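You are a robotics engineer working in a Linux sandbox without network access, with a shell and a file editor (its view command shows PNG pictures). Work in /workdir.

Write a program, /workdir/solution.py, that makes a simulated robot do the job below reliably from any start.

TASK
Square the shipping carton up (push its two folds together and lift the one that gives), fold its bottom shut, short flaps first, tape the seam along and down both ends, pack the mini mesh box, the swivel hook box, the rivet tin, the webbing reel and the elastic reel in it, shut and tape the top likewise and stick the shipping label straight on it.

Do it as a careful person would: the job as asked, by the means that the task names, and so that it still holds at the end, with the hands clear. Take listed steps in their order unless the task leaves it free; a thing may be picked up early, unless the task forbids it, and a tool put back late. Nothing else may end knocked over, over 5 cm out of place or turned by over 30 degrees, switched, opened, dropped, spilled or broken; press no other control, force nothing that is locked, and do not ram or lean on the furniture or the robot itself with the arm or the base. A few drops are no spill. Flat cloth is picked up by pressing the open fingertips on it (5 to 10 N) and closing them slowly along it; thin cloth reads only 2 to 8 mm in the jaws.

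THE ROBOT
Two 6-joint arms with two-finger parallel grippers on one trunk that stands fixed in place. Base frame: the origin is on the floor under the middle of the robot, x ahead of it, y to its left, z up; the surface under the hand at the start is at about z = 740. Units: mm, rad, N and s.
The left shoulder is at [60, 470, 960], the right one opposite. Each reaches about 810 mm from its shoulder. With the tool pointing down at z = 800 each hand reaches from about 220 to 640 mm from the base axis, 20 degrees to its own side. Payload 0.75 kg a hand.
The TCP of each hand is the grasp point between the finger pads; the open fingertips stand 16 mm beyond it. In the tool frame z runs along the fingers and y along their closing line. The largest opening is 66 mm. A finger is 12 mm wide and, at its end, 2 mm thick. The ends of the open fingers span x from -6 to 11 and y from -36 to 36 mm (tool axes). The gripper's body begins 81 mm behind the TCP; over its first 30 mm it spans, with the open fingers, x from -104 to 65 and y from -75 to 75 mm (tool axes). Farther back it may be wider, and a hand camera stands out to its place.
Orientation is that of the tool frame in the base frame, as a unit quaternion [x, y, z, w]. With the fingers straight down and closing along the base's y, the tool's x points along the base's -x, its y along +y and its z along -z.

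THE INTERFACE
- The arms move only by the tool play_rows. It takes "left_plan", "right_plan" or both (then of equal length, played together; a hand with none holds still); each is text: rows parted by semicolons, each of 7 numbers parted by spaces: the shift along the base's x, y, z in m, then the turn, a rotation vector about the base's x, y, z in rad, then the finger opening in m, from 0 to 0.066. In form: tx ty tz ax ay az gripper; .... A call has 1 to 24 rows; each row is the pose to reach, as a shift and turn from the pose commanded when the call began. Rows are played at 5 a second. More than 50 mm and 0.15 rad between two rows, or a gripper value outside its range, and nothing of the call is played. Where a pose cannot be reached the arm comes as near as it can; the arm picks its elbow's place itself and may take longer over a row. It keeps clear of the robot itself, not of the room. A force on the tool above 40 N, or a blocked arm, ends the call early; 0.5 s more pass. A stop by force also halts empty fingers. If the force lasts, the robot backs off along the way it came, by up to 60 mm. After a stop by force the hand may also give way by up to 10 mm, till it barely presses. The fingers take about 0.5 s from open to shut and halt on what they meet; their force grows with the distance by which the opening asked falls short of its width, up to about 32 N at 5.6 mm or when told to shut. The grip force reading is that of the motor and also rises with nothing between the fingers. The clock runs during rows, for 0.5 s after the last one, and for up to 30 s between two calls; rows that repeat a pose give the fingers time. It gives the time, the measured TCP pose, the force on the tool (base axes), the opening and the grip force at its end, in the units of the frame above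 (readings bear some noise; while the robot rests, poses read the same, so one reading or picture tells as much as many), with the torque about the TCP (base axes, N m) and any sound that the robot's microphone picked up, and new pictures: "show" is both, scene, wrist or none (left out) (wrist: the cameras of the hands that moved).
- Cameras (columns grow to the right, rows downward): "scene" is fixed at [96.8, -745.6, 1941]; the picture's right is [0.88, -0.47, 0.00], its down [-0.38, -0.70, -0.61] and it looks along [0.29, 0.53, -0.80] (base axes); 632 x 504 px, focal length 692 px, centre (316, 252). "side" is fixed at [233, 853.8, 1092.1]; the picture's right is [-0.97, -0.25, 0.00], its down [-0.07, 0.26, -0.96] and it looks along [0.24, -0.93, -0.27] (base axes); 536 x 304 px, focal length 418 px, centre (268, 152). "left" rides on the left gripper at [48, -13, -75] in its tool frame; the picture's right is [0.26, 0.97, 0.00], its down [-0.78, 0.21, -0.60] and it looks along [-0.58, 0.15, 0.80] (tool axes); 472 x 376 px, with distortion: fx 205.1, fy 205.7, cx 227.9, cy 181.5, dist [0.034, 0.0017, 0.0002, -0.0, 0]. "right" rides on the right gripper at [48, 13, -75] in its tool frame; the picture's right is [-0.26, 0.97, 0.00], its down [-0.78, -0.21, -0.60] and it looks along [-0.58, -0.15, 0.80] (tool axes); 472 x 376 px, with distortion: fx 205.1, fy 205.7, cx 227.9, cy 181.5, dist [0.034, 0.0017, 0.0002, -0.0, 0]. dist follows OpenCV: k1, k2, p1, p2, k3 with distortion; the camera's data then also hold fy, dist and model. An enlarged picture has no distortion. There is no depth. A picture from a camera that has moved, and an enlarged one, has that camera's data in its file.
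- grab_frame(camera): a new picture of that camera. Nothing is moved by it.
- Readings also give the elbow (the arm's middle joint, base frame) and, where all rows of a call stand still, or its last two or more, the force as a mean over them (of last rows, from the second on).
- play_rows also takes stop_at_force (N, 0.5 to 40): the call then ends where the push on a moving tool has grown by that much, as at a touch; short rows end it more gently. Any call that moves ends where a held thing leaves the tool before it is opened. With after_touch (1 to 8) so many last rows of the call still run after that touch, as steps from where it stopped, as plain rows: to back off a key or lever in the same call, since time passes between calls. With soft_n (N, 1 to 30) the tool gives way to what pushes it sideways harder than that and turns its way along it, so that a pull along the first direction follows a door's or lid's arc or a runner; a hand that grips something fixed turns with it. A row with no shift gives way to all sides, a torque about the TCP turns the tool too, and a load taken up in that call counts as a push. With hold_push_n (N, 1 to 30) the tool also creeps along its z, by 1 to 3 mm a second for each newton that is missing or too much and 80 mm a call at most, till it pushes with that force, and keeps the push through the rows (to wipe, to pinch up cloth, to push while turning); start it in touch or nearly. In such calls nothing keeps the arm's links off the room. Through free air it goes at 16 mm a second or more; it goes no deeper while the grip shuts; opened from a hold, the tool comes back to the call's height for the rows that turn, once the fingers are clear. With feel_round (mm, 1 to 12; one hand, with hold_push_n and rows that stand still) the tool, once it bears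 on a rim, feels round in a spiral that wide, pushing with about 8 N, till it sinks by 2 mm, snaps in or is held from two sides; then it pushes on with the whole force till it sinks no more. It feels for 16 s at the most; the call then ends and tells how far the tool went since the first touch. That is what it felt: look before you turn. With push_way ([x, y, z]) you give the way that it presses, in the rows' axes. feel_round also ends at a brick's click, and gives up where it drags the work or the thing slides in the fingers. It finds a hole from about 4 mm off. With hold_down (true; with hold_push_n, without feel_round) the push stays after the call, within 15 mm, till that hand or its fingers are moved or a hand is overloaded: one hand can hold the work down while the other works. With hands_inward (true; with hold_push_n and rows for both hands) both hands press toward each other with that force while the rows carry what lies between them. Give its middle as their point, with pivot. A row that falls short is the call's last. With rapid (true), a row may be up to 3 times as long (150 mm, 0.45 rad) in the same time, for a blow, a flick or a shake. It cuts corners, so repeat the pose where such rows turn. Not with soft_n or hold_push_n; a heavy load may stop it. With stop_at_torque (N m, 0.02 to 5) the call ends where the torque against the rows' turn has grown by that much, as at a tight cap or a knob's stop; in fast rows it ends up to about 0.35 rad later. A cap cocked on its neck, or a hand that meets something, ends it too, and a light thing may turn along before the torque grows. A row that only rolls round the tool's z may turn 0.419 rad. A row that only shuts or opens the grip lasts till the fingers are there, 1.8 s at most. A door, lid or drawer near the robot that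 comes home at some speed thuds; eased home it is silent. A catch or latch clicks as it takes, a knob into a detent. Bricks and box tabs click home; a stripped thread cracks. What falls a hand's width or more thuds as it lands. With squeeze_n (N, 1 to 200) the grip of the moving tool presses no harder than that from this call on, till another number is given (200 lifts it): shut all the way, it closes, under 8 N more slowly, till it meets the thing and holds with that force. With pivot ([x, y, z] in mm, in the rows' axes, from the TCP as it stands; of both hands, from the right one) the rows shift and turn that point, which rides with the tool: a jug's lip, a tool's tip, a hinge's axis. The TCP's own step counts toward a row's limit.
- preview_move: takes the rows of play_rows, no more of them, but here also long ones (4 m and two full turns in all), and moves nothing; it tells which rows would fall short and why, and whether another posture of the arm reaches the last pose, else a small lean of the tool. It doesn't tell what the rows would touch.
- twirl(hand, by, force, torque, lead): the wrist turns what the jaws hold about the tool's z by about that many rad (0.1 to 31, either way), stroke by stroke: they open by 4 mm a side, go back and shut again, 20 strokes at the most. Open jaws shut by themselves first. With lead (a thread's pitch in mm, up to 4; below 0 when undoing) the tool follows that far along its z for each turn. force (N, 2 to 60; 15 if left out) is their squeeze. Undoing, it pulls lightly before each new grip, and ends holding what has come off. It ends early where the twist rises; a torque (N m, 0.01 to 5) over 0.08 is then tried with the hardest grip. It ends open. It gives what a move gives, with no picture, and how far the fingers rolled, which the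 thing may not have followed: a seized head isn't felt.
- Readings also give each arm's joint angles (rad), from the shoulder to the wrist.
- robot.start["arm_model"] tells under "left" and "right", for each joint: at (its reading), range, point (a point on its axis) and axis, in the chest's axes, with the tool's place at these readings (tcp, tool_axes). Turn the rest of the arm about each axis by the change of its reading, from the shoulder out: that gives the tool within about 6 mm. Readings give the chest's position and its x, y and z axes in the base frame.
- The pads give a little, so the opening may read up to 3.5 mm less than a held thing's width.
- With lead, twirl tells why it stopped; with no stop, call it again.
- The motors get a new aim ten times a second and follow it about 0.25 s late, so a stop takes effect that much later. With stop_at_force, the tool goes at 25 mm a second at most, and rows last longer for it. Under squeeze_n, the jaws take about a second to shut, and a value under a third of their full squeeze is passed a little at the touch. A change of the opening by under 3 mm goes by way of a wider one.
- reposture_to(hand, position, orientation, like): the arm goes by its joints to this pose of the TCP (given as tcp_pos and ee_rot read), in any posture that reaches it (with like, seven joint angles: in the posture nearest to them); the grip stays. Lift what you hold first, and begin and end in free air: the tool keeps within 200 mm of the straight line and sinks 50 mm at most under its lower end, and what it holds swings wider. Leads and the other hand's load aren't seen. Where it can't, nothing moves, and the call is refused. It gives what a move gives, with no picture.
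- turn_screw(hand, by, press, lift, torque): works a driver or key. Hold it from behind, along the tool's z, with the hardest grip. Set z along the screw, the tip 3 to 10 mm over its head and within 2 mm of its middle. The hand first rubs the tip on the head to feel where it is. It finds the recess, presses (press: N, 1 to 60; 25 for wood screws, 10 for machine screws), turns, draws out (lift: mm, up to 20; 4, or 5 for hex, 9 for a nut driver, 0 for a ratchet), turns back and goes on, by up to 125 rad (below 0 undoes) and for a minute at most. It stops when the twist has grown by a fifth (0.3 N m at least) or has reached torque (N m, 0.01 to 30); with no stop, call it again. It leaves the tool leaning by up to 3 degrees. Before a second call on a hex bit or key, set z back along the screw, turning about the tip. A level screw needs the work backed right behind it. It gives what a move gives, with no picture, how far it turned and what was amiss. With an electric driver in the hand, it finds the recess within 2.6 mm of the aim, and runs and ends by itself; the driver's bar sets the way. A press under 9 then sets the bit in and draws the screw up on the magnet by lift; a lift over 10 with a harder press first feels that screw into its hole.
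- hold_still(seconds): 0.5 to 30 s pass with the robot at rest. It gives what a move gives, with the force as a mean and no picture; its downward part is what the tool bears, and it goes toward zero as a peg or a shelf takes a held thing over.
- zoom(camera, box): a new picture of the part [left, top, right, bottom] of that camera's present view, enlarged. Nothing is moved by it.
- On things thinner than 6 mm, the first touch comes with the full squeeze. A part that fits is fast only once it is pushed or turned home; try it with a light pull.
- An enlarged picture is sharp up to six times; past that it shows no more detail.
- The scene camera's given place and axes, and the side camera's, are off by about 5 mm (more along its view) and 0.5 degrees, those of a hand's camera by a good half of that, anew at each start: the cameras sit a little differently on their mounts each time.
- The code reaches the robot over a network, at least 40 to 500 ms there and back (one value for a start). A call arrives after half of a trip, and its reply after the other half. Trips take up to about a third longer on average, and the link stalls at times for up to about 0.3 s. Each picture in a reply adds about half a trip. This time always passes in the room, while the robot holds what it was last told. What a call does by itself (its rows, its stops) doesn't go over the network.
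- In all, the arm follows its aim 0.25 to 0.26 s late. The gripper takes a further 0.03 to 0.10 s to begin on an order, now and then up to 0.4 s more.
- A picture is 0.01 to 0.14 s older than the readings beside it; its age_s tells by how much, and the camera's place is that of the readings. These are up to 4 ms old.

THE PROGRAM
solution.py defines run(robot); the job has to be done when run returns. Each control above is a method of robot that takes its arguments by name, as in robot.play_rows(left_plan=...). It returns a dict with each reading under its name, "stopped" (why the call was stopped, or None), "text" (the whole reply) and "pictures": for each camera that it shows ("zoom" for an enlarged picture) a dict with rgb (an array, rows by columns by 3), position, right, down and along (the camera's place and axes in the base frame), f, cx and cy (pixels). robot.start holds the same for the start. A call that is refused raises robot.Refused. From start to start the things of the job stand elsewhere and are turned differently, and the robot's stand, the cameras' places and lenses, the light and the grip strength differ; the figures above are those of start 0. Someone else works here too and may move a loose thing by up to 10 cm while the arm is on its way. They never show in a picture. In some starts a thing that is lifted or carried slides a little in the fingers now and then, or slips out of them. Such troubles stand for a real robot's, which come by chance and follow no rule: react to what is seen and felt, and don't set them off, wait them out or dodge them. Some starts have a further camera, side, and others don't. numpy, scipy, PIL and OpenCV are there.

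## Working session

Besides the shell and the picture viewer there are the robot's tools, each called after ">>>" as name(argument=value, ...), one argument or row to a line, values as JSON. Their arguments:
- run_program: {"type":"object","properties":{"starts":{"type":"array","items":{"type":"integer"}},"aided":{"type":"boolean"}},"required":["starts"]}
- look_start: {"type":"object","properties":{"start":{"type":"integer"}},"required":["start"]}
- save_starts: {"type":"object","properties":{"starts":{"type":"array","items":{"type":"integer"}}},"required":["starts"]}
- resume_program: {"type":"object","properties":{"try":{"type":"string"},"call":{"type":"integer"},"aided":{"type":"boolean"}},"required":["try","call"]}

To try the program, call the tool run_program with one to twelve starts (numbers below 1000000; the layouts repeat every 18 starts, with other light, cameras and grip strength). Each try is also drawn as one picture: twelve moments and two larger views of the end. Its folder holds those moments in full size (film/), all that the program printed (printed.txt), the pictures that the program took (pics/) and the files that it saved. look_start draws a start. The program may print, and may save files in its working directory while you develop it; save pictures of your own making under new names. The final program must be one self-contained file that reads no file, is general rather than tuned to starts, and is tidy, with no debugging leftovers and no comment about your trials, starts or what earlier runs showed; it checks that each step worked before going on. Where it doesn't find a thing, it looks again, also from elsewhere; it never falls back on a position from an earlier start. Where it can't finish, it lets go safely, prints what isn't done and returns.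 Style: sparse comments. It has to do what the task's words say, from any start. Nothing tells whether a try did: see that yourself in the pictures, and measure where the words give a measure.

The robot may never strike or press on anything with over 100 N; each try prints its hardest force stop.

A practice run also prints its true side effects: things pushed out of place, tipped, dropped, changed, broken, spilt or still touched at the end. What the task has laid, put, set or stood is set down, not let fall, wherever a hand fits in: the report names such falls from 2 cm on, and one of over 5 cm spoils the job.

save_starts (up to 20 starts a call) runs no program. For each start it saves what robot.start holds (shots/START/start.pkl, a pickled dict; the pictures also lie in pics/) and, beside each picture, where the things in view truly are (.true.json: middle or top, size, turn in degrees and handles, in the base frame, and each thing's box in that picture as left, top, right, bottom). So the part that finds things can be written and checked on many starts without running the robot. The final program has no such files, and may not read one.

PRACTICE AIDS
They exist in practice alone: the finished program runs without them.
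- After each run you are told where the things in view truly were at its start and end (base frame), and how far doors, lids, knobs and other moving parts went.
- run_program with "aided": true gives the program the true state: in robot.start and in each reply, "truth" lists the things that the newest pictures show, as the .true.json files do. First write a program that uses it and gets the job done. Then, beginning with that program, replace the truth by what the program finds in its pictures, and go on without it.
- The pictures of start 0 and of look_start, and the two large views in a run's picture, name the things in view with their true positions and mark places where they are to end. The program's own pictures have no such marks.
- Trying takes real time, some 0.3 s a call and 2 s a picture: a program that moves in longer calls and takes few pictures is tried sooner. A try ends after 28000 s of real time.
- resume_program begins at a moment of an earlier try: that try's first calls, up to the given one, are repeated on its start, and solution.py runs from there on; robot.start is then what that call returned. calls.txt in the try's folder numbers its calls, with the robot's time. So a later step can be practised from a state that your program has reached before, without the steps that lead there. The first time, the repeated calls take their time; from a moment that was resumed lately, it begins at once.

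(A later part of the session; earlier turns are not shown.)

```bash
cd /workdir && cat src/a_geom.py src/b_motion.py
```

```text
"""Squares a flat carton, tapes its bottom, packs it, tapes its top and labels it."""
import itertools

import cv2
import numpy as np
from scipy.optimize import least_squares
from scipy.spatial import cKDTree
from scipy.spatial.transform import Rotation

TABLE = 740.
X, Y, Z = np.eye(3)
TIP = np.array([3., 0, 16])
rad, deg = np.radians, np.degrees
norm, inv = np.linalg.norm, np.linalg.inv


class Failed(Exception):
    pass


# ---------------------------------------------------------------- geometry

def unit(v):
    return np.asarray(v, float) / norm(v)


def rot(v):
    return Rotation.from_rotvec(v).as_matrix()


def rotvec(R):
    return Rotation.from_matrix(R[:3, :3]).as_rotvec()


def Rx(a):
    c, s = np.cos(a), np.sin(a)
    return np.array([[1, 0, 0], [0, c, -s], [0, s, c]])


def Ry(a):
    c, s = np.cos(a), np.sin(a)
    return np.array([[c, 0, s], [0, 1, 0], [-s, 0, c]])


def Rz(a):
    c, s = np.cos(a), np.sin(a)
    return np.array([[c, -s, 0], [s, c, 0], [0, 0, 1]])


def wrap(a, period=2 * np.pi):
    return (a + period / 2) % period - period / 2


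def pose(p=(0, 0, 0), R=np.eye(3)):
    T = np.eye(4)
    T[:3, :3], T[:3, 3] = R, p
    return T


def flat(x, y, yaw, z=TABLE):
    return pose([x, y, z], Rz(yaw))


def heading(T):
    return np.arctan2(T[1, 0], T[0, 0])


def apply(T, P):
    return np.asarray(P, float) @ T[:3, :3].T + T[:3, 3]


def frame(z, y):
    z = unit(z)
    x = unit(np.cross(y, z))
    return np.column_stack([x, np.cross(z, x), z])


def lean(tilt, azimuth):
    """The downward direction, tilted toward an azimuth (degrees)."""
    return Rz(rad(azimuth)) @ Ry(-rad(tilt)) @ -Z


def camera_pose(picture):
    return pose(picture['position'], np.column_stack([picture[k] for k in ('right', 'down', 'along')]))


def tips(p, R):
    """Tool pose with the point between the fingertips at p."""
    return pose(np.asarray(p, float) - R @ TIP, R)


def touch(p, normal, along, closing):
    """Tool pose whose shut fingertips touch a surface at p."""
    R, normal = frame(along, closing), unit(normal)
    return tips(p + normal * (np.abs(normal @ R) @ [5, 2, 0]), R)


def shift(T, d):
    return pose(T[:3, 3] + d, T[:3, :3])


def up(T, z):
    return shift(T, Z * z)


def back(T, d):
    return shift(T, -d * T[:3, 2])


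def apart(A, B):
    return norm(B[:3, 3] - A[:3, 3]), norm(rotvec(B[:3, :3] @ A[:3, :3].T))


def blend(A, B, t):
    return pose(A[:3, 3] + t * (B[:3, 3] - A[:3, 3]), rot(t * rotvec(B[:3, :3] @ A[:3, :3].T)) @ A[:3, :3])


def lattice(low, high, gap=30):
    axes = [np.linspace(a, b, 2 + int((b - a) / gap)) for a, b in zip(low, high)]
    return np.stack(np.meshgrid(*axes), -1).reshape(-1, 3)


# ---------------------------------------------------------------- kinematics

SIDE, OTHER = {'left': 1, 'right': -1}, {'left': 'right', 'right': 'left'}
LIMITS = np.array([[-3.05, 3.05], [-1.815, 1.22], [0.035, 3.107], [-3.05, 3.05], [-1.83, 2.2], [-3.05, 3.05]])
UPPER, FORE, HAND, CRANK = 305.9, 300., 200., 0.1974


def shoulder(h):
    return np.array([60, 470 * SIDE[h], 960.])


def links(h, q):
    """Elbow, wrist and tool pose at the joint angles q."""
    s = -SIDE[h]
    A = Rz(s * q[0])
    elbow = shoulder(h) + A @ Ry(q[1] + CRANK)[:, 2] * UPPER
    B = A @ Ry(q[1] + q[2])
    wrist = elbow + B[:, 2] * FORE
    R = B @ Rz(s * q[3]) @ Ry(q[4]) @ Rz(s * q[5])
    return elbow, wrist, pose(wrist + R[:, 2] * HAND, R)


def fk(h, q):
    return links(h, q)[2]


def ik(h, T, near=(0, 0, 0, 0, 1, 0)):
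    s = -SIDE[h]
    d = T[:3, 3] - T[:3, 2] * HAND - shoulder(h)
    n = norm(d)
    if not 60 < n < UPPER + FORE - 1:
        return None
    turn, lean = np.arctan2(d[1], d[0]), np.arctan2(np.hypot(d[0], d[1]), d[2])
    a = lean - np.arccos((UPPER ** 2 + n * n - FORE ** 2) / (2 * UPPER * n))
    f = lean + np.arccos((FORE ** 2 + n * n - UPPER ** 2) / (2 * FORE * n))
    M = (Rz(turn) @ Ry(f)).T @ T[:3, :3]
    both = [np.array([s * turn, a - CRANK, f - a + CRANK, s * np.arctan2(k * M[1, 2], k * M[0, 2]),
                      k * np.arccos(np.clip(M[2, 2], -1, 1)), s * np.arctan2(k * M[2, 1], -k * M[2, 0])]) for k in (1, -1)]
    return min(both, key=lambda q: np.abs(q - near)[3:5].sum())


def stretch(h, T):
    return norm(back(T, HAND)[:3, 3] - shoulder(h))


def drawn_in(h, T, reach=590):
    """The pose, brought a little nearer where the arm would be all but straight."""
    arm = back(T, HAND)[:3, 3] - shoulder(h)
    return shift(T, -unit(arm) * np.clip(norm(arm) - reach, 0, 30))


def ease(h, q):
    """How far a posture is from the joint limits, full stretch and a straight wrist (rad)."""
    if q is None:
        return -1.
    return min((q - LIMITS[:, 0]).min(), (LIMITS[:, 1] - q).min(), q[2] - CRANK - .2, abs(q[4]) - .15)


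def trace(h, q, poses):
    """The last posture and the least ease on the straight way through these poses."""
    worst, last = 9., fk(h, q)
    for T in poses:
        d, a = apart(last, T)
        n = int(max(d / 30, a / .12)) + 1
        for i in range(n):
            nxt = ik(h, blend(last, T, (i + 1) / n), q)
            if nxt is None or np.abs(nxt - q).max() > 1:
                return q, -1.
            q, worst = nxt, min(worst, ease(h, nxt))
        last = T
    return q, worst


def postures(h, poses):
    """Both wrist postures to begin this path in, each with the least ease along the path."""
    q = ik(h, poses[0])
    if q is None:
        return []
    return [(p, trace(h, p, poses)[1]) for p in (q, np.r_[q[:3], wrap(q[3] + np.pi), -q[4], wrap(q[5] + np.pi)])]


def comfort(h, poses):
    return max([e for q, e in postures(h, poses)], default=-1.)


def easiest(h, paths):
    """The first of these paths that the arm follows with ease, or else the least awkward one."""
    return max(paths, key=lambda path: min(comfort(h, path), .25) - max(0, max(stretch(h, T) for T in path) - 565) / 100)


def jacobian(h, q):
    """Shift (mm) and turn of the TCP for each joint's turn."""
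    T = fk(h, q)
    moved = [fk(h, q + 1e-5 * e) for e in np.eye(6)]
    return np.array([np.r_[M[:3, 3] - T[:3, 3], rotvec(M @ inv(T))] for M in moved]).T / 1e-5


# ---------------------------------------------------------------- motion

FINGER = np.array([(x, y, 16 - d) for d, *xs, t in ((0, -2, 8, 3), (25, -10, 14, 12), (50, -19, 21, 22), (70, -26, 27, 26))
                   for x in xs for y in (d / 14, t)], float)
PALM_PARTS = [lattice([-20, -76, -97], [20, 76, -71]), lattice([-35, -25, -200], [35, 25, -110]),
              lattice([-110, -26, -139], [-60, 26, -99]), lattice([46, -23, -87], [66, 23, -67])]
PALM = np.vstack(PALM_PARTS)
ROOM = dict(table=(pose([600, 0, 0]), [900, 1500, TABLE]), platform=(pose([-330, 0, 0]), [500, 900, 833]),
            leaflet=(pose([900, 0, 0]), [230, 300, 860]), leaflet_top=(pose([950, 0, 0]), [220, 300, 1020]))


def clearance(P, box):
    T, half = box
    return (np.abs((P - T[:3, 3]) @ T[:3, :3]) - half).max(1).min()


def friction(h, q):
    """How far each joint trails its command (rad)."""
    reach = norm((links(h, q)[1] - shoulder(h))[:2])
    return np.array([2.2, 1 + .029 * reach, 7, 3.5, 3.2, 2.4]) / 1000


def gravity(h, q):
    """How far each joint's load by the arm's weight is from a usual one (N m)."""
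    elbow, wrist, T = links(h, q)
    out, hand = Rz(-SIDE[h] * q[0]) @ X, apply(T, [-12, 0, -110])
    swing = np.cross(hand - wrist, -9 * Z)
    fore = (9 * hand + 3.5 * wrist - 12.5 * elbow) @ out
    pitch = T[:3, :3] @ Rz(SIDE[h] * q[5]) @ Y
    return np.array([0, fore + 21 * (elbow - shoulder(h)) @ out - 7000, fore - 3500,
                     -SIDE[h] * swing @ unit(wrist - elbow), swing @ pitch, 0]) / 1000


def give(h, q, force, at):
    """How far each joint yields while this point of the tool frame exerts the force (rad)."""
    if not np.any(force):
        return np.zeros(6)
    wrench = np.r_[force, np.cross(fk(h, q)[:3, :3] @ at, force)]
    return jacobian(h, q).T @ wrench / np.array([70, 250, 220, 55, 60, 10]) / 1000


def raised(h, q, z):
    """The posture with the tool this much higher, and drawn in where it would not reach."""
    T = up(fk(h, q), z)
    arm = back(T, HAND)[:3, 3] - shoulder(h)
    p = ik(h, shift(T, -unit(arm * [1, 1, 0]) * 1.2 * max(norm(arm) - 565, 0)), q)
    return p if ease(h, p) > 0 and np.abs(p - q).max() < 1.2 else None


def joined(stops):
    """Postures in small steps through these; the wrist passes its straight position with the forearm unrolled."""
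    way = [stops[0]]
    for q in stops[1:]:
        p, legs = way[-1], [q]
        if p[4] * q[4] < 0:
            legs = [p + t * (q - p) for t in (.4, .6)] + legs
            for leg, side in zip(legs, (p, q)):
                leg[3:] = 0, .35 * np.sign(side[4]), np.clip(leg[3] + leg[5], -3, 3)
            legs[1][5] = legs[0][5]
        for leg in legs:
            d = leg - way[-1]
            way += list(np.linspace(way[-1], leg, 2 + int(max(np.abs(d).max() / .13, np.abs(d[:3]).max() / .06)))[1:])
    return np.array(way)


class Arms:
    """Moves the hands by absolute poses and makes up for the joints' friction."""

    def __init__(self, robot):
        self.robot, self.last = robot, robot.start
        self.mount = {h: inv(fk(h, self.reading(h))) @ camera_pose(robot.start['pictures'][h]) for h in SIDE}
        self.grip = {h: min(66., self.width(h)) for h in SIDE}
        self.load, self.held, self.cmd, self.goal, self.drag, self.force = {}, {}, {}, {}, {}, {}
        self.obstacles = dict(ROOM)
        for h in SIDE:
            self.carry(h)
        self.rest()

    def carry(self, h, weight=0., middle=(0, 0, 0), nose=(0, 0, 16), shape=np.zeros((0, 3))):
        """Notes what the hand holds: its weight, its middle, the point that it presses with and its shape (tool frame)."""
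        self.load[h], self.held[h] = (weight, middle, nose), shape

    def sag(self, h, q, force=0):
        weight, middle, nose = self.load[h]
        return give(h, q, weight * Z, middle) + give(h, q, force, nose)

    def rest(self, hands=SIDE):
        for h in hands:
            self.cmd[h], self.goal[h] = fk(h, self.reading(h)), self.tcp(h)
            self.drag[h], self.force[h] = np.zeros(6), np.zeros(3)

    def error(self, h, q):
        """How far the joints truly stand from their readings."""
        return np.zeros(6)

    def reading(self, h):
        return np.delete(self.last[h + '_joint angles'], 2)

    def q(self, h):
        return self.reading(h) + self.error(h, self.reading(h))

    def tcp(self, h):
        return fk(h, self.q(h))

    def width(self, h):
        return self.last[h + '_grip_width']

    def lag(self, h):
        return self.tcp(h)[:3, 3] - self.goal[h][:3, 3]

    def play(self, rows, grips, **options):
        fine, last, pace = [], self.cmd, 3 if options.get('rapid') else 1
        for row in rows:
            n = 1 + int(max(max(d / 48, a / .145) for d, a in (apart(last[h], T) for h, T in row.items())) / pace)
            fine += [{h: blend(last[h], T, (i + 1) / n) for h, T in row.items()} for i in range(n)]
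            last = row
        for part in np.array_split(fine, (len(fine) + 23) // 24):
            plans = {h + '_plan': ';'.join(' '.join('%.5f' % v for v in np.r_[
                (row[h][:3, 3] - self.cmd[h][:3, 3]) / 1000, rotvec(row[h] @ inv(self.cmd[h])), grips[h] / 1000])
                for row in part) for h in grips}
            self.last = self.robot.play_rows(**plans, **options)
            self.grip.update(grips)
            if self.last['stopped']:
                self.rest()
                return False
            self.cmd = {**self.cmd, **part[-1]}
        return True

    def move(self, left=None, right=None, gl=None, gr=None, fl=None, fr=None, step=40., turn=.13, hold=0, press=(),
             **options):
        """Goes through the poses given for each hand, with opening gl, gr and exerting the force fl, fr.
        The hands named in press are meant to end short of their poses."""
        paths, grips, forces = {}, {}, {}
        for h, T, g, f in (('left', left, gl, fl), ('right', right, gr, fr)):
            if T is not None or g is not None or f is not None:
                paths[h] = T if isinstance(T, list) else [self.goal[h] if T is None else T]
                grips[h] = self.grip[h] if g is None else g
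                forces[h] = f if isinstance(f, list) else [self.force[h] if f is None else f * np.ones(3)]
        before = {h: self.reading(h) for h in paths}
        last = {h: (self.goal[h], self.force[h]) for h in paths}
        q = {h: ik(h, self.goal[h], before[h]) for h in paths}
        q = {h: before[h] if q[h] is None else q[h] for h in paths}
        drag, rows = dict(self.drag), []
        for k in range(max(map(len, [*paths.values(), *forces.values()]))):
            nxt = {h: (paths[h][min(k, len(paths[h]) - 1)], forces[h][min(k, len(forces[h]) - 1)]) for h in paths}
            n = 1 + int(max(max(*np.divide(apart(last[h][0], nxt[h][0]), [step, turn]), norm(nxt[h][1] - last[h][1]) / 3)
                            for h in paths) - 1e-3)
            for t in np.arange(1, n + 1) / n:
                row = {}
                for h in paths:
                    new = ik(h, drawn_in(h, blend(last[h][0], nxt[h][0], t)), q[h])
                    if new is None or np.abs(new - q[h]).max() > 2 or (new < LIMITS[:, 0]).any() or (new > LIMITS[:, 1]).any():
                        raise Failed('the %s hand cannot reach %s' % (h, nxt[h][0][:3, 3].round()))
                    drag[h] = np.clip(drag[h] + (new - q[h]) / .002, -1, 1)
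                    load = self.sag(h, new, last[h][1] + t * (nxt[h][1] - last[h][1]))
                    q[h], row[h] = new, fk(h, new - self.error(h, new) + drag[h] * friction(h, new) + load)
                rows.append(row)
            last = nxt
        if not self.play(rows + rows[-1:] * hold, grips, **options):
            return False
        self.drag = drag
        for h in paths:
            self.goal[h], self.force[h] = last[h]
            if h not in press and ('hold_push_n' in options or not self.force[h].any()):
                self.anchor(h, before[h])
        return True

    def go(self, h, path=None, grip=None, force=None, **options):
        return self.move(**{h: path, 'g' + h[0]: grip, 'f' + h[0]: force}, **options)

    def anchor(self, h, before):
        """Takes the commanded pose anew from the readings, as relative moves drift."""
        q = self.reading(h)
        band, sag, aim = friction(h, q), self.sag(h, q, self.force[h]), ik(h, self.cmd[h], q)
        drag = self.drag[h] if aim is None else np.clip((aim - sag - q) / band, -1, 1)
        slid = (np.abs(self.drag[h]) == 1) & (np.abs(q - before) > .004)
        self.drag[h] = np.where(slid, self.drag[h], drag)
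        self.cmd[h], self.goal[h] = fk(h, q + self.drag[h] * band + sag), self.tcp(h)

    def settle(self, left=None, right=None, tol=1.8, tries=3, **options):
        for _ in range(tries):
            off = {h: T for h, T in (('left', left), ('right', right))
                   if T is not None and np.any(np.array(apart(T, self.tcp(h))) > [tol, .02])}
            if not off or not self.move(**off, **options):
                break

    def body(self, h, q):
        """Points on the hand, what it holds and the forearm."""
        elbow, wrist, T = links(h, q)
        fingers = np.vstack([(FINGER + Y * self.grip[h] / 2) * [1, s, 1] for s in (1, -1)])
        arm = np.linspace(elbow, wrist, 8)[:, None] + 28 * np.vstack([np.eye(3), -np.eye(3)])
        return np.vstack([apply(T, np.vstack([PALM, fingers, self.held[h]])), *arm])

    def room(self, h, q, other):
        P = self.body(h, q)
        return min(other.query(P, distance_upper_bound=60)[0].min() - 12, *(clearance(P, box) for box in self.obstacles.values()))

    def route(self, h, ends):
        """The shortest way to one of these postures that keeps clear of everything."""
        q0, other = self.q(h), cKDTree(self.body(OTHER[h], self.q(OTHER[h])))
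        ways = []
        for q1 in ends:
            lifts = [[[]] + [[p] for p in (raised(h, q, z) for z in (50, 110, 190)) if p is not None] for q in (q0, q1)]
            vias = [[]] + [[np.r_[arm, (q0[3:] + q1[3:]) / 2]] for arm in ([.2, 0, 1.5], [.7, 0, 1.4], [.2, -.5, 2.1])]
            ways += [joined([q0, *a, *via, *b, q1]) for a in lifts[0] for b in lifts[1] for via in vias]
        best, most = None, -np.inf
        for way in sorted(ways, key=lambda w: np.abs(np.diff(w, axis=0) * [3, 3, 3, 1, 1, .5]).sum()):
            rooms = [min(self.room(h, q, other), 25) for q in way[[0, -1]]]
            least = 0.
            for i in np.argsort(np.arange(len(way)) % 4, kind='stable'):
                need = min(25, rooms[0] + 6 * max(i - 1, 0), rooms[1] + 6 * max(len(way) - 2 - i, 0))
                least = min(least, self.room(h, way[i], other) - need)
                if least <= most:
                    break
            if least > most:
                best, most = way, least
            if most > -3:
                break
        if most < -20:
            raise Failed('the %s hand finds no free way' % h)
        return best

    def swing(self, h, T, then=(), grip=None):
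        """Goes through free air to a pose, in a posture from which the poses in then can be followed."""
        if grip is not None and grip != self.grip[h]:
            self.go(h, grip=grip)
        options = postures(h, [T, *then])
        best = max([e for q, e in options], default=-1)
        if best < 0:
            raise Failed('the %s hand cannot reach %s' % (h, T[:3, 3].round()))
        for _ in range(3):
            way = self.route(h, [q for q, e in options if e >= min(best, .1)])
            if self.follow(h, way[1:]):
                return
        raise Failed('the %s hand is held up on its way' % h)

    def follow(self, h, way):
        """Goes through these postures; where the wrist is almost straight, by its joints."""
        for straight, part in itertools.groupby(way, lambda q: abs(q[4]) < .36):
            part = list(part)
            if not straight:
                self.move(**{h: [fk(h, q) for q in part]}, step=48, turn=.14)
            elif not all(self.reposture(h, q) for q in part[::-8][::-1]):
                self.move(**{h: [fk(h, q) for q in part[::-3][::-1]]}, step=140, turn=.42, rapid=True)
            if self.last['stopped'] or np.abs(self.q(h) - part[-1]).max() > .3:
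                self.rest([h])
                return False
        return True

    def reposture(self, h, q):
        q = q - self.error(h, q)
        try:
            self.last = self.robot.reposture_to(hand=h, position=fk(h, q)[:3, 3].tolist(), like=np.insert(q, 2, 0).tolist(),
                                                orientation=Rotation.from_matrix(fk(h, q)[:3, :3]).as_quat().tolist())
        except self.robot.Refused:
            return False
        self.rest([h])
        return True

    def viewpoint(self, h, target, azimuth, elevation, distance, twist=0):
        """A free pose from which the hand's camera looks at the target about as asked (degrees)."""
        aim = self.mount[h][:3, :3] @ unit([0, -.3, 1])
        level = inv(frame(aim, Y))
        radial = deg(np.arctan2(*(target - shoulder(h))[1::-1]))
        other = cKDTree(self.body(OTHER[h], self.q(OTHER[h])))
        changes = itertools.product((0, .25, .5, .75, 1), (0, -10, 10, -20, 20, -30), (1, 1.15, .87, 1.3), (1, .5, 0))
        for k, e, d, t in sorted(changes, key=lambda c: 60 * c[0] + abs(c[1]) + 80 * abs(c[2] - 1) + 30 * (1 - c[3])):
            a = azimuth + k * wrap(radial - azimuth, 360)
            ray = lean(90 - elevation - e, a)
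            R = rot(ray * rad(twist * t)) @ frame(ray, Rz(rad(a)) @ Y) @ level
            T = pose(target - ray * distance * d - R @ self.mount[h][:3, 3], R)
            for q, room in postures(h, [T]):
                if room > .15 and abs(q[3]) < 2 and stretch(h, T) < 570 and self.room(h, q, other) > 25:
                    return T
        raise Failed('the %s hand finds no place to look from' % h)
```

```bash
cd /workdir && cat src/c_shapes.py src/d_sight.py
```

```text
# ---------------------------------------------------------------- what the things look like

COLOURS = dict(white=((.1, 9), (-.1, .12), (-.1, .15)), blue=((-9, 9), (-9, -.1), (-9, -.2)),
               orange=((-9, 9), (.25, 9), (.05, 9)), dark=((-9, -.5), (-.2, .15), (-.2, .15)),
               grey=((-1, .2), (-.15, .06), (-.15, .06)), card=((-.5, .5), (.18, .35), (.23, .4)))
FAINT = 99


def cut(a, b, n):
    p = a + np.arange(n + 1)[:, None] / n * (b - a)
    return np.stack([p[:-1], p[1:]], 1)


def line(*points, gap=15):
    """The way through these points, cut into short edges."""
    return np.vstack([cut(a, b, 1 + int(norm(b - a) / gap)) for a, b in itertools.pairwise(np.array(points, float))])


def oblong(length, width, z, gap=15, trim=2):
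    x, y = length / 2, width / 2
    return np.vstack([line([trim - x, s * y, z], [x - trim, s * y, z], gap=gap) for s in (1, -1)] +
                     [line([s * x, trim - y, z], [s * x, y - trim, z], gap=gap) for s in (1, -1)])


def circle(r, z, x=0, y=0, n=16, arc=(0, 360)):
    a = rad(np.linspace(*arc, n + 1))
    return line(*np.c_[x + r * 1.013 * np.cos(a), y + r * 1.013 * np.sin(a), z + 0 * a], gap=99)


class Shape:
    """Edges, panels that hide them, spots of a known colour, and how far the edges may be off (mm)."""

    def __init__(self, edges, spots={}, panels=(), slack=.6):
        self.edges, self.panels = np.vstack(edges), panels
        self.slack = np.concatenate([s + np.zeros(len(e)) for e, s in zip(edges, slack if isinstance(slack, list) else
                                                                          itertools.repeat(slack))])
        self.spots = {colour: np.reshape(P, (-1, 3)) for colour, P in spots.items()}

    def moved(self, T):
        return Shape([apply(T, self.edges)], {colour: apply(T, P) for colour, P in self.spots.items()},
                     [(apply(T, p), T[:3, :3] @ a, T[:3, :3] @ b) for p, a, b in self.panels], self.slack)


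def steady(shape):
    return lambda: shape


def merged(shapes):
    spots = {}
    for shape in shapes:
        for colour, P in shape.spots.items():
            spots.setdefault(colour, []).extend(P)
    return Shape([shape.edges for shape in shapes], spots, slack=[shape.slack for shape in shapes])


def carton(shear, left, near, right, far, below):
    """The carton on end, from the middle between its upper short creases. The flaps' angles count inward."""
    side = np.array([np.sin(shear), np.cos(shear), 0])
    corners = [a * 120 * X + b * 85 * side for a, b in ((-1, 1), (-1, -1), (1, -1), (1, 1), (-1, 1))]
    edges, slack, panels = [], [], []
    for i, upper in enumerate((left, near, right, far)):
        along = unit(corners[i + 1] - corners[i])
        out, half = np.cross(along, Z), 46 + 4 * (i % 2)
        a, b = corners[i] + 2 * out - 46 * Z, corners[i + 1] + 2 * out - 46 * Z
        panels.append((a - half * Z, b - a, 2 * half * Z))
        edges.append(cut(a + out - 3 * along - 44 * Z, a + out - 3 * along + 44 * Z, 4))
        slack.append(2)
        for s, angle in ((1, upper), (-1, below)):
            p, q = a + s * half * Z + 2 * along, b + s * half * Z - 2 * along
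            flap = 85 * (s * np.cos(angle) * Z - np.sin(angle) * out)
            panels.append((p, q - p, flap))
            edges += [cut(p + flap, q + flap, 8), cut(p, p + flap, 3), cut(q, q + flap, 3), cut(p, q, 8)]
            slack += [2, 2, 2, 2 if abs(angle) > .4 else FAINT]
    return Shape(edges, panels=panels, slack=slack)


def tube(angle):
    """The carton lying on a long wall, from that wall's middle."""
    return carton(np.pi / 2 - angle, 0, 0, 0, 0, 0).moved(
        pose([85 * np.cos(angle), -46, 4 + 85 * np.sin(angle)], Rx(np.pi / 2)))


def flat_carton():
    edges = [line([-121, -128, 7], [-121, 128, 7], gap=25), line([291, -130, 12], [291, 130, 12], gap=25)]
    for s in (1, -1):
        edges += [line([-115, s * 132, 8], [42, s * 132, 14], gap=25), line([55, s * 136, 14], [285, s * 136, 14], gap=25)]
        edges += [line([u, s * 52, 14], [u, s * 128, 14], gap=20) for u in (46, 50.5)]
    return Shape(edges, dict(card=lattice([-105, -120, 12], [275, 120, 12], 100)[::2]), slack=1.5)


def gun_front():
    """The tape gun as it shows from ahead, from the place where it is held."""
    edges = [line([x, y, -z], [x, y, z], gap=6) for x, y, z in ((12.3, -2, 21), (-152, 29, 21), (-170, 36, 12))]
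    for z in (24.5, -24.5):
        edges += [circle(53.8, z, -106.8, 58.5, 9, (200, 350)), line([-11, -6, z], [-40, 48, z]), line([-11, -9, z], [9, -9, z])]
    middle = np.vstack([circle(53.8, 0, -106.8, 58.5, 4, (222, 330))[:, 0], [[-20, 11, 0], [2, -12, 0], [7, -10, 0]]])
    return Shape(edges, dict(orange=np.vstack([middle + 17 * Z, middle - 17 * Z]), blue=[[-176, 24, 8], [-176, 24, -8]]),
                 slack=[1, 3, 3, .6, .6, .6, 1.5, 1.5, 1.5]).moved(inv(HANDLE))


HANDLE = pose([-205, 35, 0])
KIT = {'mini mesh box': (0, 90), 'swivel hook box': (-45, 5), 'rivet tin': (57, 5), 'webbing reel': (-50, -82),
       'elastic reel': (50, -82)}
SHAPES = {
    'flat carton': steady(flat_carton()), 'tube': tube, 'carton': carton, 'held gun': steady(gun_front()),
    'mini mesh box': steady(Shape([oblong(150, 52, 36)], dict(blue=oblong(140, 44, 36, 40).mean(1)))),
    'swivel hook box': steady(Shape([oblong(75, 48, 26)], dict(white=oblong(63, 38, 26, 25).mean(1)))),
    'rivet tin': steady(Shape([circle(26, 24)], dict(orange=circle(16, 24, n=6)[:, 0]))),
    'webbing reel': steady(Shape([circle(28, 30)], dict(white=circle(21, 30, n=8)[:, 0]))),
    'elastic reel': steady(Shape([circle(26, 42)], dict(white=circle(19, 42, n=8)[:, 0]))),
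    'tray': steady(Shape([oblong(220, 270, 12, 30, 15)], dict(grey=oblong(200, 250, 4, 80).mean(1)), slack=2)),
    'fingers': steady(Shape([line(*np.multiply(ends, [1, s, 1]), gap=6) for s in (1, -1) for ends in (
        ([-.4, 33.2, 16], [7.4, 33.2, 16]), ([-2, 33.3, 14], [-11.3, 35.6, -16]), ([8.9, 36.4, 14], [15.5, 47.3, -16]))], slack=.1)),
    'label': steady(Shape([oblong(114, 76, 0)], dict(white=oblong(106, 68, 0, 30).mean(1)), slack=1)),
    'gun': steady(Shape([circle(53.8, 25, -106.8, 58.5, 20), circle(37, 25, -106.8, 58.5), circle(12.3, 25, n=8),
                         line([-285, 24, 16], [-175, 24, 16], gap=25), line([-285, 43, 16], [-175, 43, 16], gap=25)],
                        dict(blue=[[-107, 35, 25], [-107, 82, 25], [-200, 33, 17], [-240, 33, 17], [-280, 33, 17]],
                             orange=circle(46, 25, -106.8, 58.5, 8)[:, 0], dark=[0, 0, 25]), slack=[.6, .6, 1, 3, 3])),
}
SHAPES['kit'] = steady(merged([SHAPES['tray']()] + [SHAPES[n]().moved(pose([*p, 4])) for n, p in KIT.items()]))
SWEEPS = {'tube': [(6, rad(np.arange(30, 130, 2)))],
          'held gun': [(4, rad(np.arange(-20, 20, .5))), (0, np.arange(-24, 40, 2)), (2, np.arange(-8, 9)),
                       (4, rad(np.arange(-20, 20, .5)))]}


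# ---------------------------------------------------------------- sight

def sample(image, uv):
    points = uv.reshape(-1, 2).astype(np.float32)
    padded = np.pad(points, ((0, 512 - len(points) % 512), (0, 0))).reshape(-1, 512, 2)
    return cv2.remap(image, padded, None, cv2.INTER_LINEAR).reshape(-1, *image.shape[2:])[:len(points)].reshape(
        *uv.shape[:-1], *image.shape[2:])


def blur(image, sigma):
    return cv2.GaussianBlur(image, (0, 0), sigma)


def nudge(v):
    return pose(v[:3], rot(v[3:6]))


class View:
    """A picture with its edges and colours, and the part of it that the arms leave free."""

    def __init__(self, camera, picture, q=None):
        self.camera, self.q, self.pose, self.rgb = camera, q, camera_pose(picture), picture['rgb']
        self.f = np.array([picture['f'], picture.get('fy', picture['f'])])
        self.centre = np.array([picture['cx'], picture['cy']]) - .5
        self.bend = picture.get('dist', [0, 0])[:2]
        self.free = np.ones(self.rgb.shape[:2], np.uint8)
        mixed = blur(self.rgb.astype(np.float32), .7) @ np.float32([[.3, 1, 0], [.5, -1, 1], [.2, 0, -1]])
        light = np.percentile(mixed[..., 0], 75)
        self.tones = np.dstack([np.log((mixed[..., 0] + 4) / light), mixed[..., 1:] / (mixed[..., :1] + 10)])
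        scale = np.float32([1, 2, 2]) / (blur(mixed[..., 0], 12)[..., None] + .5 * light)
        self.gx, self.gy = [cv2.Sobel(mixed, -1, *d, scale=1 / 8) * scale for d in ((1, 0), (0, 1))]
        self.maps = {}

    def project(self, C, P):
        d = (P - C[:3, 3]) @ C[:3, :3]
        x = d[..., :2] / np.maximum(d[..., 2:], 1)
        r = np.minimum((x * x).sum(-1, keepdims=True), 4)
        return np.clip(x * (1 + r * (self.bend[0] + r * self.bend[1])) * self.f + self.centre, -5e3, 5e3)

    def cover(self, C, P, pad):
        P = P[(P - C[:3, 3]) @ C[:3, 2] > 5]
        if len(P):
            hull = cv2.convexHull(self.project(C, P).astype(np.int32))
            width = 2 * pad * self.f[0] / max(np.median((P - C[:3, 3]) @ C[:3, 2]), 30)
            cv2.fillConvexPoly(self.free, hull, 0)
            cv2.polylines(self.free, [hull], True, 0, int(min(width, 200)) + 3)

    def look_up(self, maps, uv, layer=0):
        high = np.array(self.free.shape[::-1]) - 1
        u, v = np.moveaxis(np.clip(uv + .5, 0, high).astype(np.int32), -1, 0)
        return maps[layer, v, u]

    def masked(self, image):
        return np.pad((image * self.free)[1:-1, 1:-1], 1)

    def edge_maps(self, reach):
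        """For eight directions, how much each pixel speaks for an edge within this many pixels."""
        if not self.maps.get(0):
            across = [norm(self.gx * np.float32(np.cos(a)) + self.gy * np.float32(np.sin(a)), axis=2)
                      for a in np.arange(8) * np.pi / 8]
            pure = [np.maximum(across[i] - .8 * across[i - 4], 0) for i in range(8)]
            self.maps[0] = [s * s / (s * s + .03 ** 2) * self.free for s in pure]
        if reach not in self.maps:
            disc = cv2.getStructuringElement(cv2.MORPH_ELLIPSE, (2 * reach - 1,) * 2)
            near = [blur(cv2.dilate(s, disc), .4 + .4 * reach) for s in self.maps[0]]
            self.maps[reach] = np.array([self.masked(s - .2 - .5 * blur(s, 12)) for s in near])
        return self.maps[reach]

    def colour_map(self, colour):
        if colour not in self.maps:
            low, high = np.float32(COLOURS[colour]).T
            miss = np.maximum(np.maximum(low - self.tones, self.tones - high), 0) / np.float32([.15, .05, .05])
            self.maps[colour] = self.masked(blur(np.exp(-.5 * (miss * miss).sum(2)), 1) - .5)[None]
        return self.maps[colour]

    def visible(self, C, shape):
        """Which of the shape's edges none of its own panels hides."""
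        rays = shape.edges.mean(1) - C[:3, 3]
        clear = (rays @ C[:3, 2] > 30) & (shape.slack < FAINT)
        for corner, a, b in shape.panels:
            u, v, w = (rays @ inv(np.array([a, b, np.cross(a, b)]))).T
            u0, v0, w0 = (C[:3, 3] - corner) @ inv(np.array([a, b, np.cross(a, b)]))
            t = -w0 / np.where(w == 0, 1e-12, w)
            inside = np.maximum(np.abs(u0 + t * u - .5), np.abs(v0 + t * v - .5)) < .5
            clear &= ~(inside & (t > 0) & ((1 - t) * norm(rays, axis=1) > 8))
        return clear

    def measure(self, C, edges, reach):
        """For each edge, the nearest line in the picture within reach (pixels): its normal, a point and its strength."""
        ends = self.project(C, edges)
        along = ends[:, 1] - ends[:, 0]
        length = norm(along, axis=1) + 1e-6
        normal = along[:, ::-1] * [-1, 1] / length[:, None]
        offsets = np.arange(-reach - 2, reach + 2.01, .5)
        uv = (ends[:, 0, None, None] + np.linspace(.1, .9, 7)[:, None, None] * along[:, None, None]
              + offsets[:, None] * normal[:, None, None])
        n = normal[:, None, None, None].astype(np.float32)
        profile = norm((sample(self.gx, uv) * n[..., 0] + sample(self.gy, uv) * n[..., 1]).mean(1), axis=2)
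        peak = np.pad((profile[:, 1:-1] >= profile[:, 2:]) & (profile[:, 1:-1] >= profile[:, :-2]), ((0, 0), (1, 1)))
        worth = peak * profile / (profile + .08) * np.exp(-.5 * (offsets / reach) ** 2)
        best = worth.argmax(1)
        strength = (profile * peak)[np.arange(len(best)), best]
        mass = np.maximum(profile - .65 * strength[:, None], 0) * (np.abs(offsets - offsets[best, None]) < 1.6) + 1e-9
        points = ends.mean(1) + (mass @ offsets / mass.sum(1))[:, None] * normal
        free = self.look_up(self.masked(1)[None], ends).all(1) & (length > 1.5)
        return normal, points, strength, free


class Belief:
    """A Gaussian over named blocks of numbers."""

    def __init__(self):
        self.x, self.P, self.at = np.zeros(0), np.zeros((0, 0)), {}

    def __getitem__(self, name):
        return self.x[self.at[name]]

    def put(self, name, mean, spread):
        if name not in self.at:
            self.at[name] = len(self.x) + np.arange(len(spread))
            self.x, self.P = np.pad(self.x, (0, len(spread))), np.pad(self.P, (0, len(spread)))
        i = self.at[name]
        self.x[i], self.P[i], self.P[:, i] = mean, 0, 0
        self.P[i, i] = np.square(spread) + 1e-8


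class Eyes(Arms):
    """Finds things by their edges, and with them the errors of the joints' readings and of the cameras' mounts."""

    def __init__(self, robot):
        self.belief, self.base = Belief(), {}
        self.fixed = [c for c in ('scene', 'side') if c in robot.start['pictures']]
        for h in SIDE:
            self.belief.put(h + ' joints', 0, rad([.7, .7, .8, 1.8, 1.8, 1.8, 0, .12, .15, .5, .5, 0]))
            self.belief.put(h, 0, [2, 2, 3.5, *rad([.2] * 3)])
        for camera in self.fixed:
            self.belief.put(camera, 0, [4, 4, 7, *rad([.4] * 3)])
        super().__init__(robot)

    def error(self, h, q):
        offset, softness = self.belief[h + ' joints'].reshape(2, 6)
        return offset + softness * gravity(h, q)

    def expect(self, name, T, spread, extra=()):
        """Begins a thing anew, about this pose; spread: its shifts, its turns and its further numbers."""
        self.base[name] = T
        self.belief.put(name, np.r_[np.zeros(6), extra], np.r_[spread[:3], rad(spread[3:])])

    def place(self, name, v=None):
        return self.base[name] @ nudge(self.belief[name] if v is None else v)

    def shape(self, name, v=None):
        v = self.belief[name] if v is None else v
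        return SHAPES[name](*v[6:]).moved(self.place(name, v))

    def eye(self, view, jitter=np.zeros(6)):
        C = view.pose @ nudge(self.belief[view.camera] + jitter)
        if view.q is None:
            return C
        return fk(view.camera, view.q + self.error(view.camera, view.q)) @ inv(fk(view.camera, view.q)) @ C

    def view(self, camera, picture=None):
        if picture is None:
            picture = self.robot.grab_frame(camera=camera)['pictures'][camera]
        view = View(camera, picture, self.reading(camera) if camera in SIDE else None)
        C = self.eye(view)
        for h in SIDE:
            elbow, wrist, T = links(h, self.q(h))
            for s in (1, -1):
                view.cover(C, apply(T, (FINGER + Y * self.width(h) / 2) * [1, s, 1]), 3 if h == camera else 8)
            if h != camera:
                for part in PALM_PARTS:
                    view.cover(C, apply(T, part), 10)
                for a, b in itertools.pairwise([shoulder(h) - 100 * Z, shoulder(h), elbow, wrist]):
                    view.cover(C, np.linspace(a, b, 9), 50)
        return view

    def rate(self, name, views, v, moves, step):
        """How well the thing fits the views after each of these moves on the table (x, y, turn)."""
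        shape, middle = self.shape(name, v), self.place(name, v)[:3, 3]
        turns = Rotation.from_rotvec(moves[:, 2:] * Z).as_matrix().astype(np.float32)
        total = np.zeros(len(moves))
        for view in views:
            C = self.eye(view)
            edges, count = shape.edges[view.visible(C, shape)][::1 + (step > 8)], len(shape.edges) / (1 + (step > 8))
            reach = int(np.clip(.6 * step * view.f[0] / norm(middle - C[:3, 3]) + .5, 1, 8))
            for i in np.array_split(np.arange(len(moves)), len(moves) // 4000 + 1):
                def seen(P):
                    return view.project(C, (P - middle) @ turns[i].transpose(0, 2, 1) + middle + moves[i, None] * [1, 1, 0])
                a, b = seen(edges[:, 0]), seen(edges[:, 1])
                layer = np.round(np.arctan2(b[..., 0] - a[..., 0], a[..., 1] - b[..., 1]) * 8 / np.pi).astype(int) % 8
                total[i] += view.look_up(view.edge_maps(reach), (a + b) / 2, layer).sum(1) / count
                for colour, P in shape.spots.items():
                    total[i] += view.look_up(view.colour_map(colour), seen(P)).mean(1) / len(shape.spots)
        return total

    def search(self, name, views, span, turn, bias=lambda places: 0):
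        """The thing's numbers where it fits best, within span (mm) and turn (degrees) of where it is expected."""
        v, place = self.belief[name], self.place(name)
        radius = norm(self.shape(name).edges[..., :2] - place[:2, 3], axis=2).mean()
        step = np.clip((span * span * max(rad(turn) * radius, 20)) ** (1 / 3) / 14, 3, 14)
        ranges = np.array([span, span, rad(turn)])
        cell = np.array([1, 1, 1 / radius]) * (ranges > 0)
        moves = np.array(list(itertools.product(*[np.linspace(-r, r, 1 + 2 * int(r / (step * c + 1e-9) + .7))
                                                  for r, c in zip(ranges, cell)])))
        while True:
            worth = self.rate(name, views, v, moves, step) + bias(place[:2, 3] + moves[:, :2])
            moves = moves[np.argsort(-worth)[:int(12 * step)]]
            if step < 2.5:
                break
            step /= 2
            moves = np.unique((moves[:, None] + lattice([-1] * 3, [1] * 3, 2) * cell * step).reshape(-1, 3).round(4), axis=0)
        T = inv(self.base[name]) @ pose(place[:3, 3] + moves[0] * [1, 1, 0], Rz(moves[0, 2]) @ place[:3, :3])
        return np.r_[T[:3, 3], rotvec(T), v[6:]]

    def scan(self, name, views, v, index, values):
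        """The thing's numbers with the value for one of them that fits best."""
        trials = [np.where(np.arange(len(v)) == index, value, v) for value in values]
        return max(trials, key=lambda w: self.rate(name, views, w, np.zeros((1, 3)), 4)[0]
                   - .02 * len(views) * min(abs(w - v)[index], .6) * (index > 6))

    def slopes(self, blocks, function):
        """The indices of these blocks' numbers and the function's slope along each."""
        index, x, now = np.concatenate([self.belief.at[b] for b in blocks]), self.belief.x, function()
        index, slopes = index[self.belief.P[index, index] > 2e-8], []
        for i in index:
            x[i] += 1e-5
            slopes.append((function() - now) / 1e-5)
            x[i] -= 1e-5
        return index, np.array(slopes).reshape(-1, *now.shape)

    def fit(self, names, views, starts={}, reaches=(5, 3.5, 2.5, 1.5, 1.5)):
        """Corrects the belief by the things' edges; gives for each thing the share of them that was found."""
        belief = self.belief
        prior, firm = belief.x.copy(), inv(belief.P)
        for reach in reaches:
            shapes = {name: self.shape(name) for name in names}
            bends = {name: self.slopes([name], lambda: self.shape(name).edges.mean(1)) for name in names}
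            rows = []
            for k, view in enumerate(views):
                C = self.eye(view, belief[k])
                index, sways = self.slopes([k, view.camera] + [view.camera + ' joints'] * (view.q is not None),
                                           lambda: self.eye(view, belief[k]) @ inv(C))
                for name, shape in shapes.items():
                    guess = self.shape(name, starts[view, name]) if (view, name) in starts else shape
                    normal, points, strength, use = view.measure(C, guess.edges, reach)
                    use &= view.visible(C, guess)
                    P = shape.edges.mean(1)
                    at = view.project(C, P)
                    slope = np.stack([((view.project(C, P + e) - at) * normal).sum(1) for e in np.eye(3)], 1)
                    J = np.zeros((len(P), len(prior)))
                    J[:, index] = -np.einsum('kij,nj,ni->nk', sways[:, :3], np.c_[P, np.ones(len(P))], slope)
                    J[:, bends[name][0]] = np.einsum('kni,ni->nk', bends[name][1], slope)
                    noise = np.hypot(.5, shape.slack * norm(slope, axis=1))
                    table = np.c_[((points - at) * normal).sum(1), noise, strength, np.full(len(P), names.index(name)), J]
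                    rows.append(table[use])
            rows, starts = np.vstack(rows), {}
            (miss, noise, strength, owner), J = rows[:, :4].T, rows[:, 4:]
            trust = weight = strength ** 2 / (strength ** 2 + .025 ** 2) / (2 * noise) ** 2
            for _ in range(5):
                H = firm + J.T @ (J * weight[:, None])
                change = np.linalg.solve(H, J.T @ (weight * miss) + firm @ (prior - belief.x))
                left = np.abs(miss - J @ change)
                weight = trust / (1 + (left / np.maximum(noise, reach / 3)) ** 2)
            belief.x += change
        belief.P = inv(H)
        good = (left < 1.5 * noise) & (strength > .015)
        return {name: good[owner == i].sum() / ((owner == i).sum() + 2) for i, name in enumerate(names)}

    def attempt(self, names, views, least=.5, **options):
        """A fit that counts only where enough of the edges were found."""
        self.loosen(views)
        before = self.belief.x.copy(), self.belief.P.copy()
        shares = self.fit(names, views, **options)
        change = self.belief.x - before[0]
        if np.median(list(shares.values())) >= least and change @ np.linalg.solve(before[1], change) < 70:
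            return shares
        self.belief.x, self.belief.P = before

    def loosen(self, views):
        for k, view in enumerate(views):
            self.belief.put(k, 0, np.array([.7, .7, .7, *rad([.15] * 3)]) * (view.q is not None))

    def sight_fingers(self, h, picture):
        """Takes the camera's seat on the hand from where the open fingers show."""
        view = View(h, picture)
        view.pose = self.mount[h]
        self.expect('fingers', np.eye(4), [0] * 6)
        return self.attempt(['fingers'], [view], .78, starts={(view, 'fingers'): self.search('fingers', [view], 9, 0)},
                            reaches=(8, 6, 4, 3, 2, 1.5, 1.5))

    def locate(self, name, views, span, turn, least=.5):
        """Searches the thing in each view by itself and fits it."""
        return self.attempt([name], views, least, starts={(v, name): self.search(name, [v], span, turn) for v in views})
```

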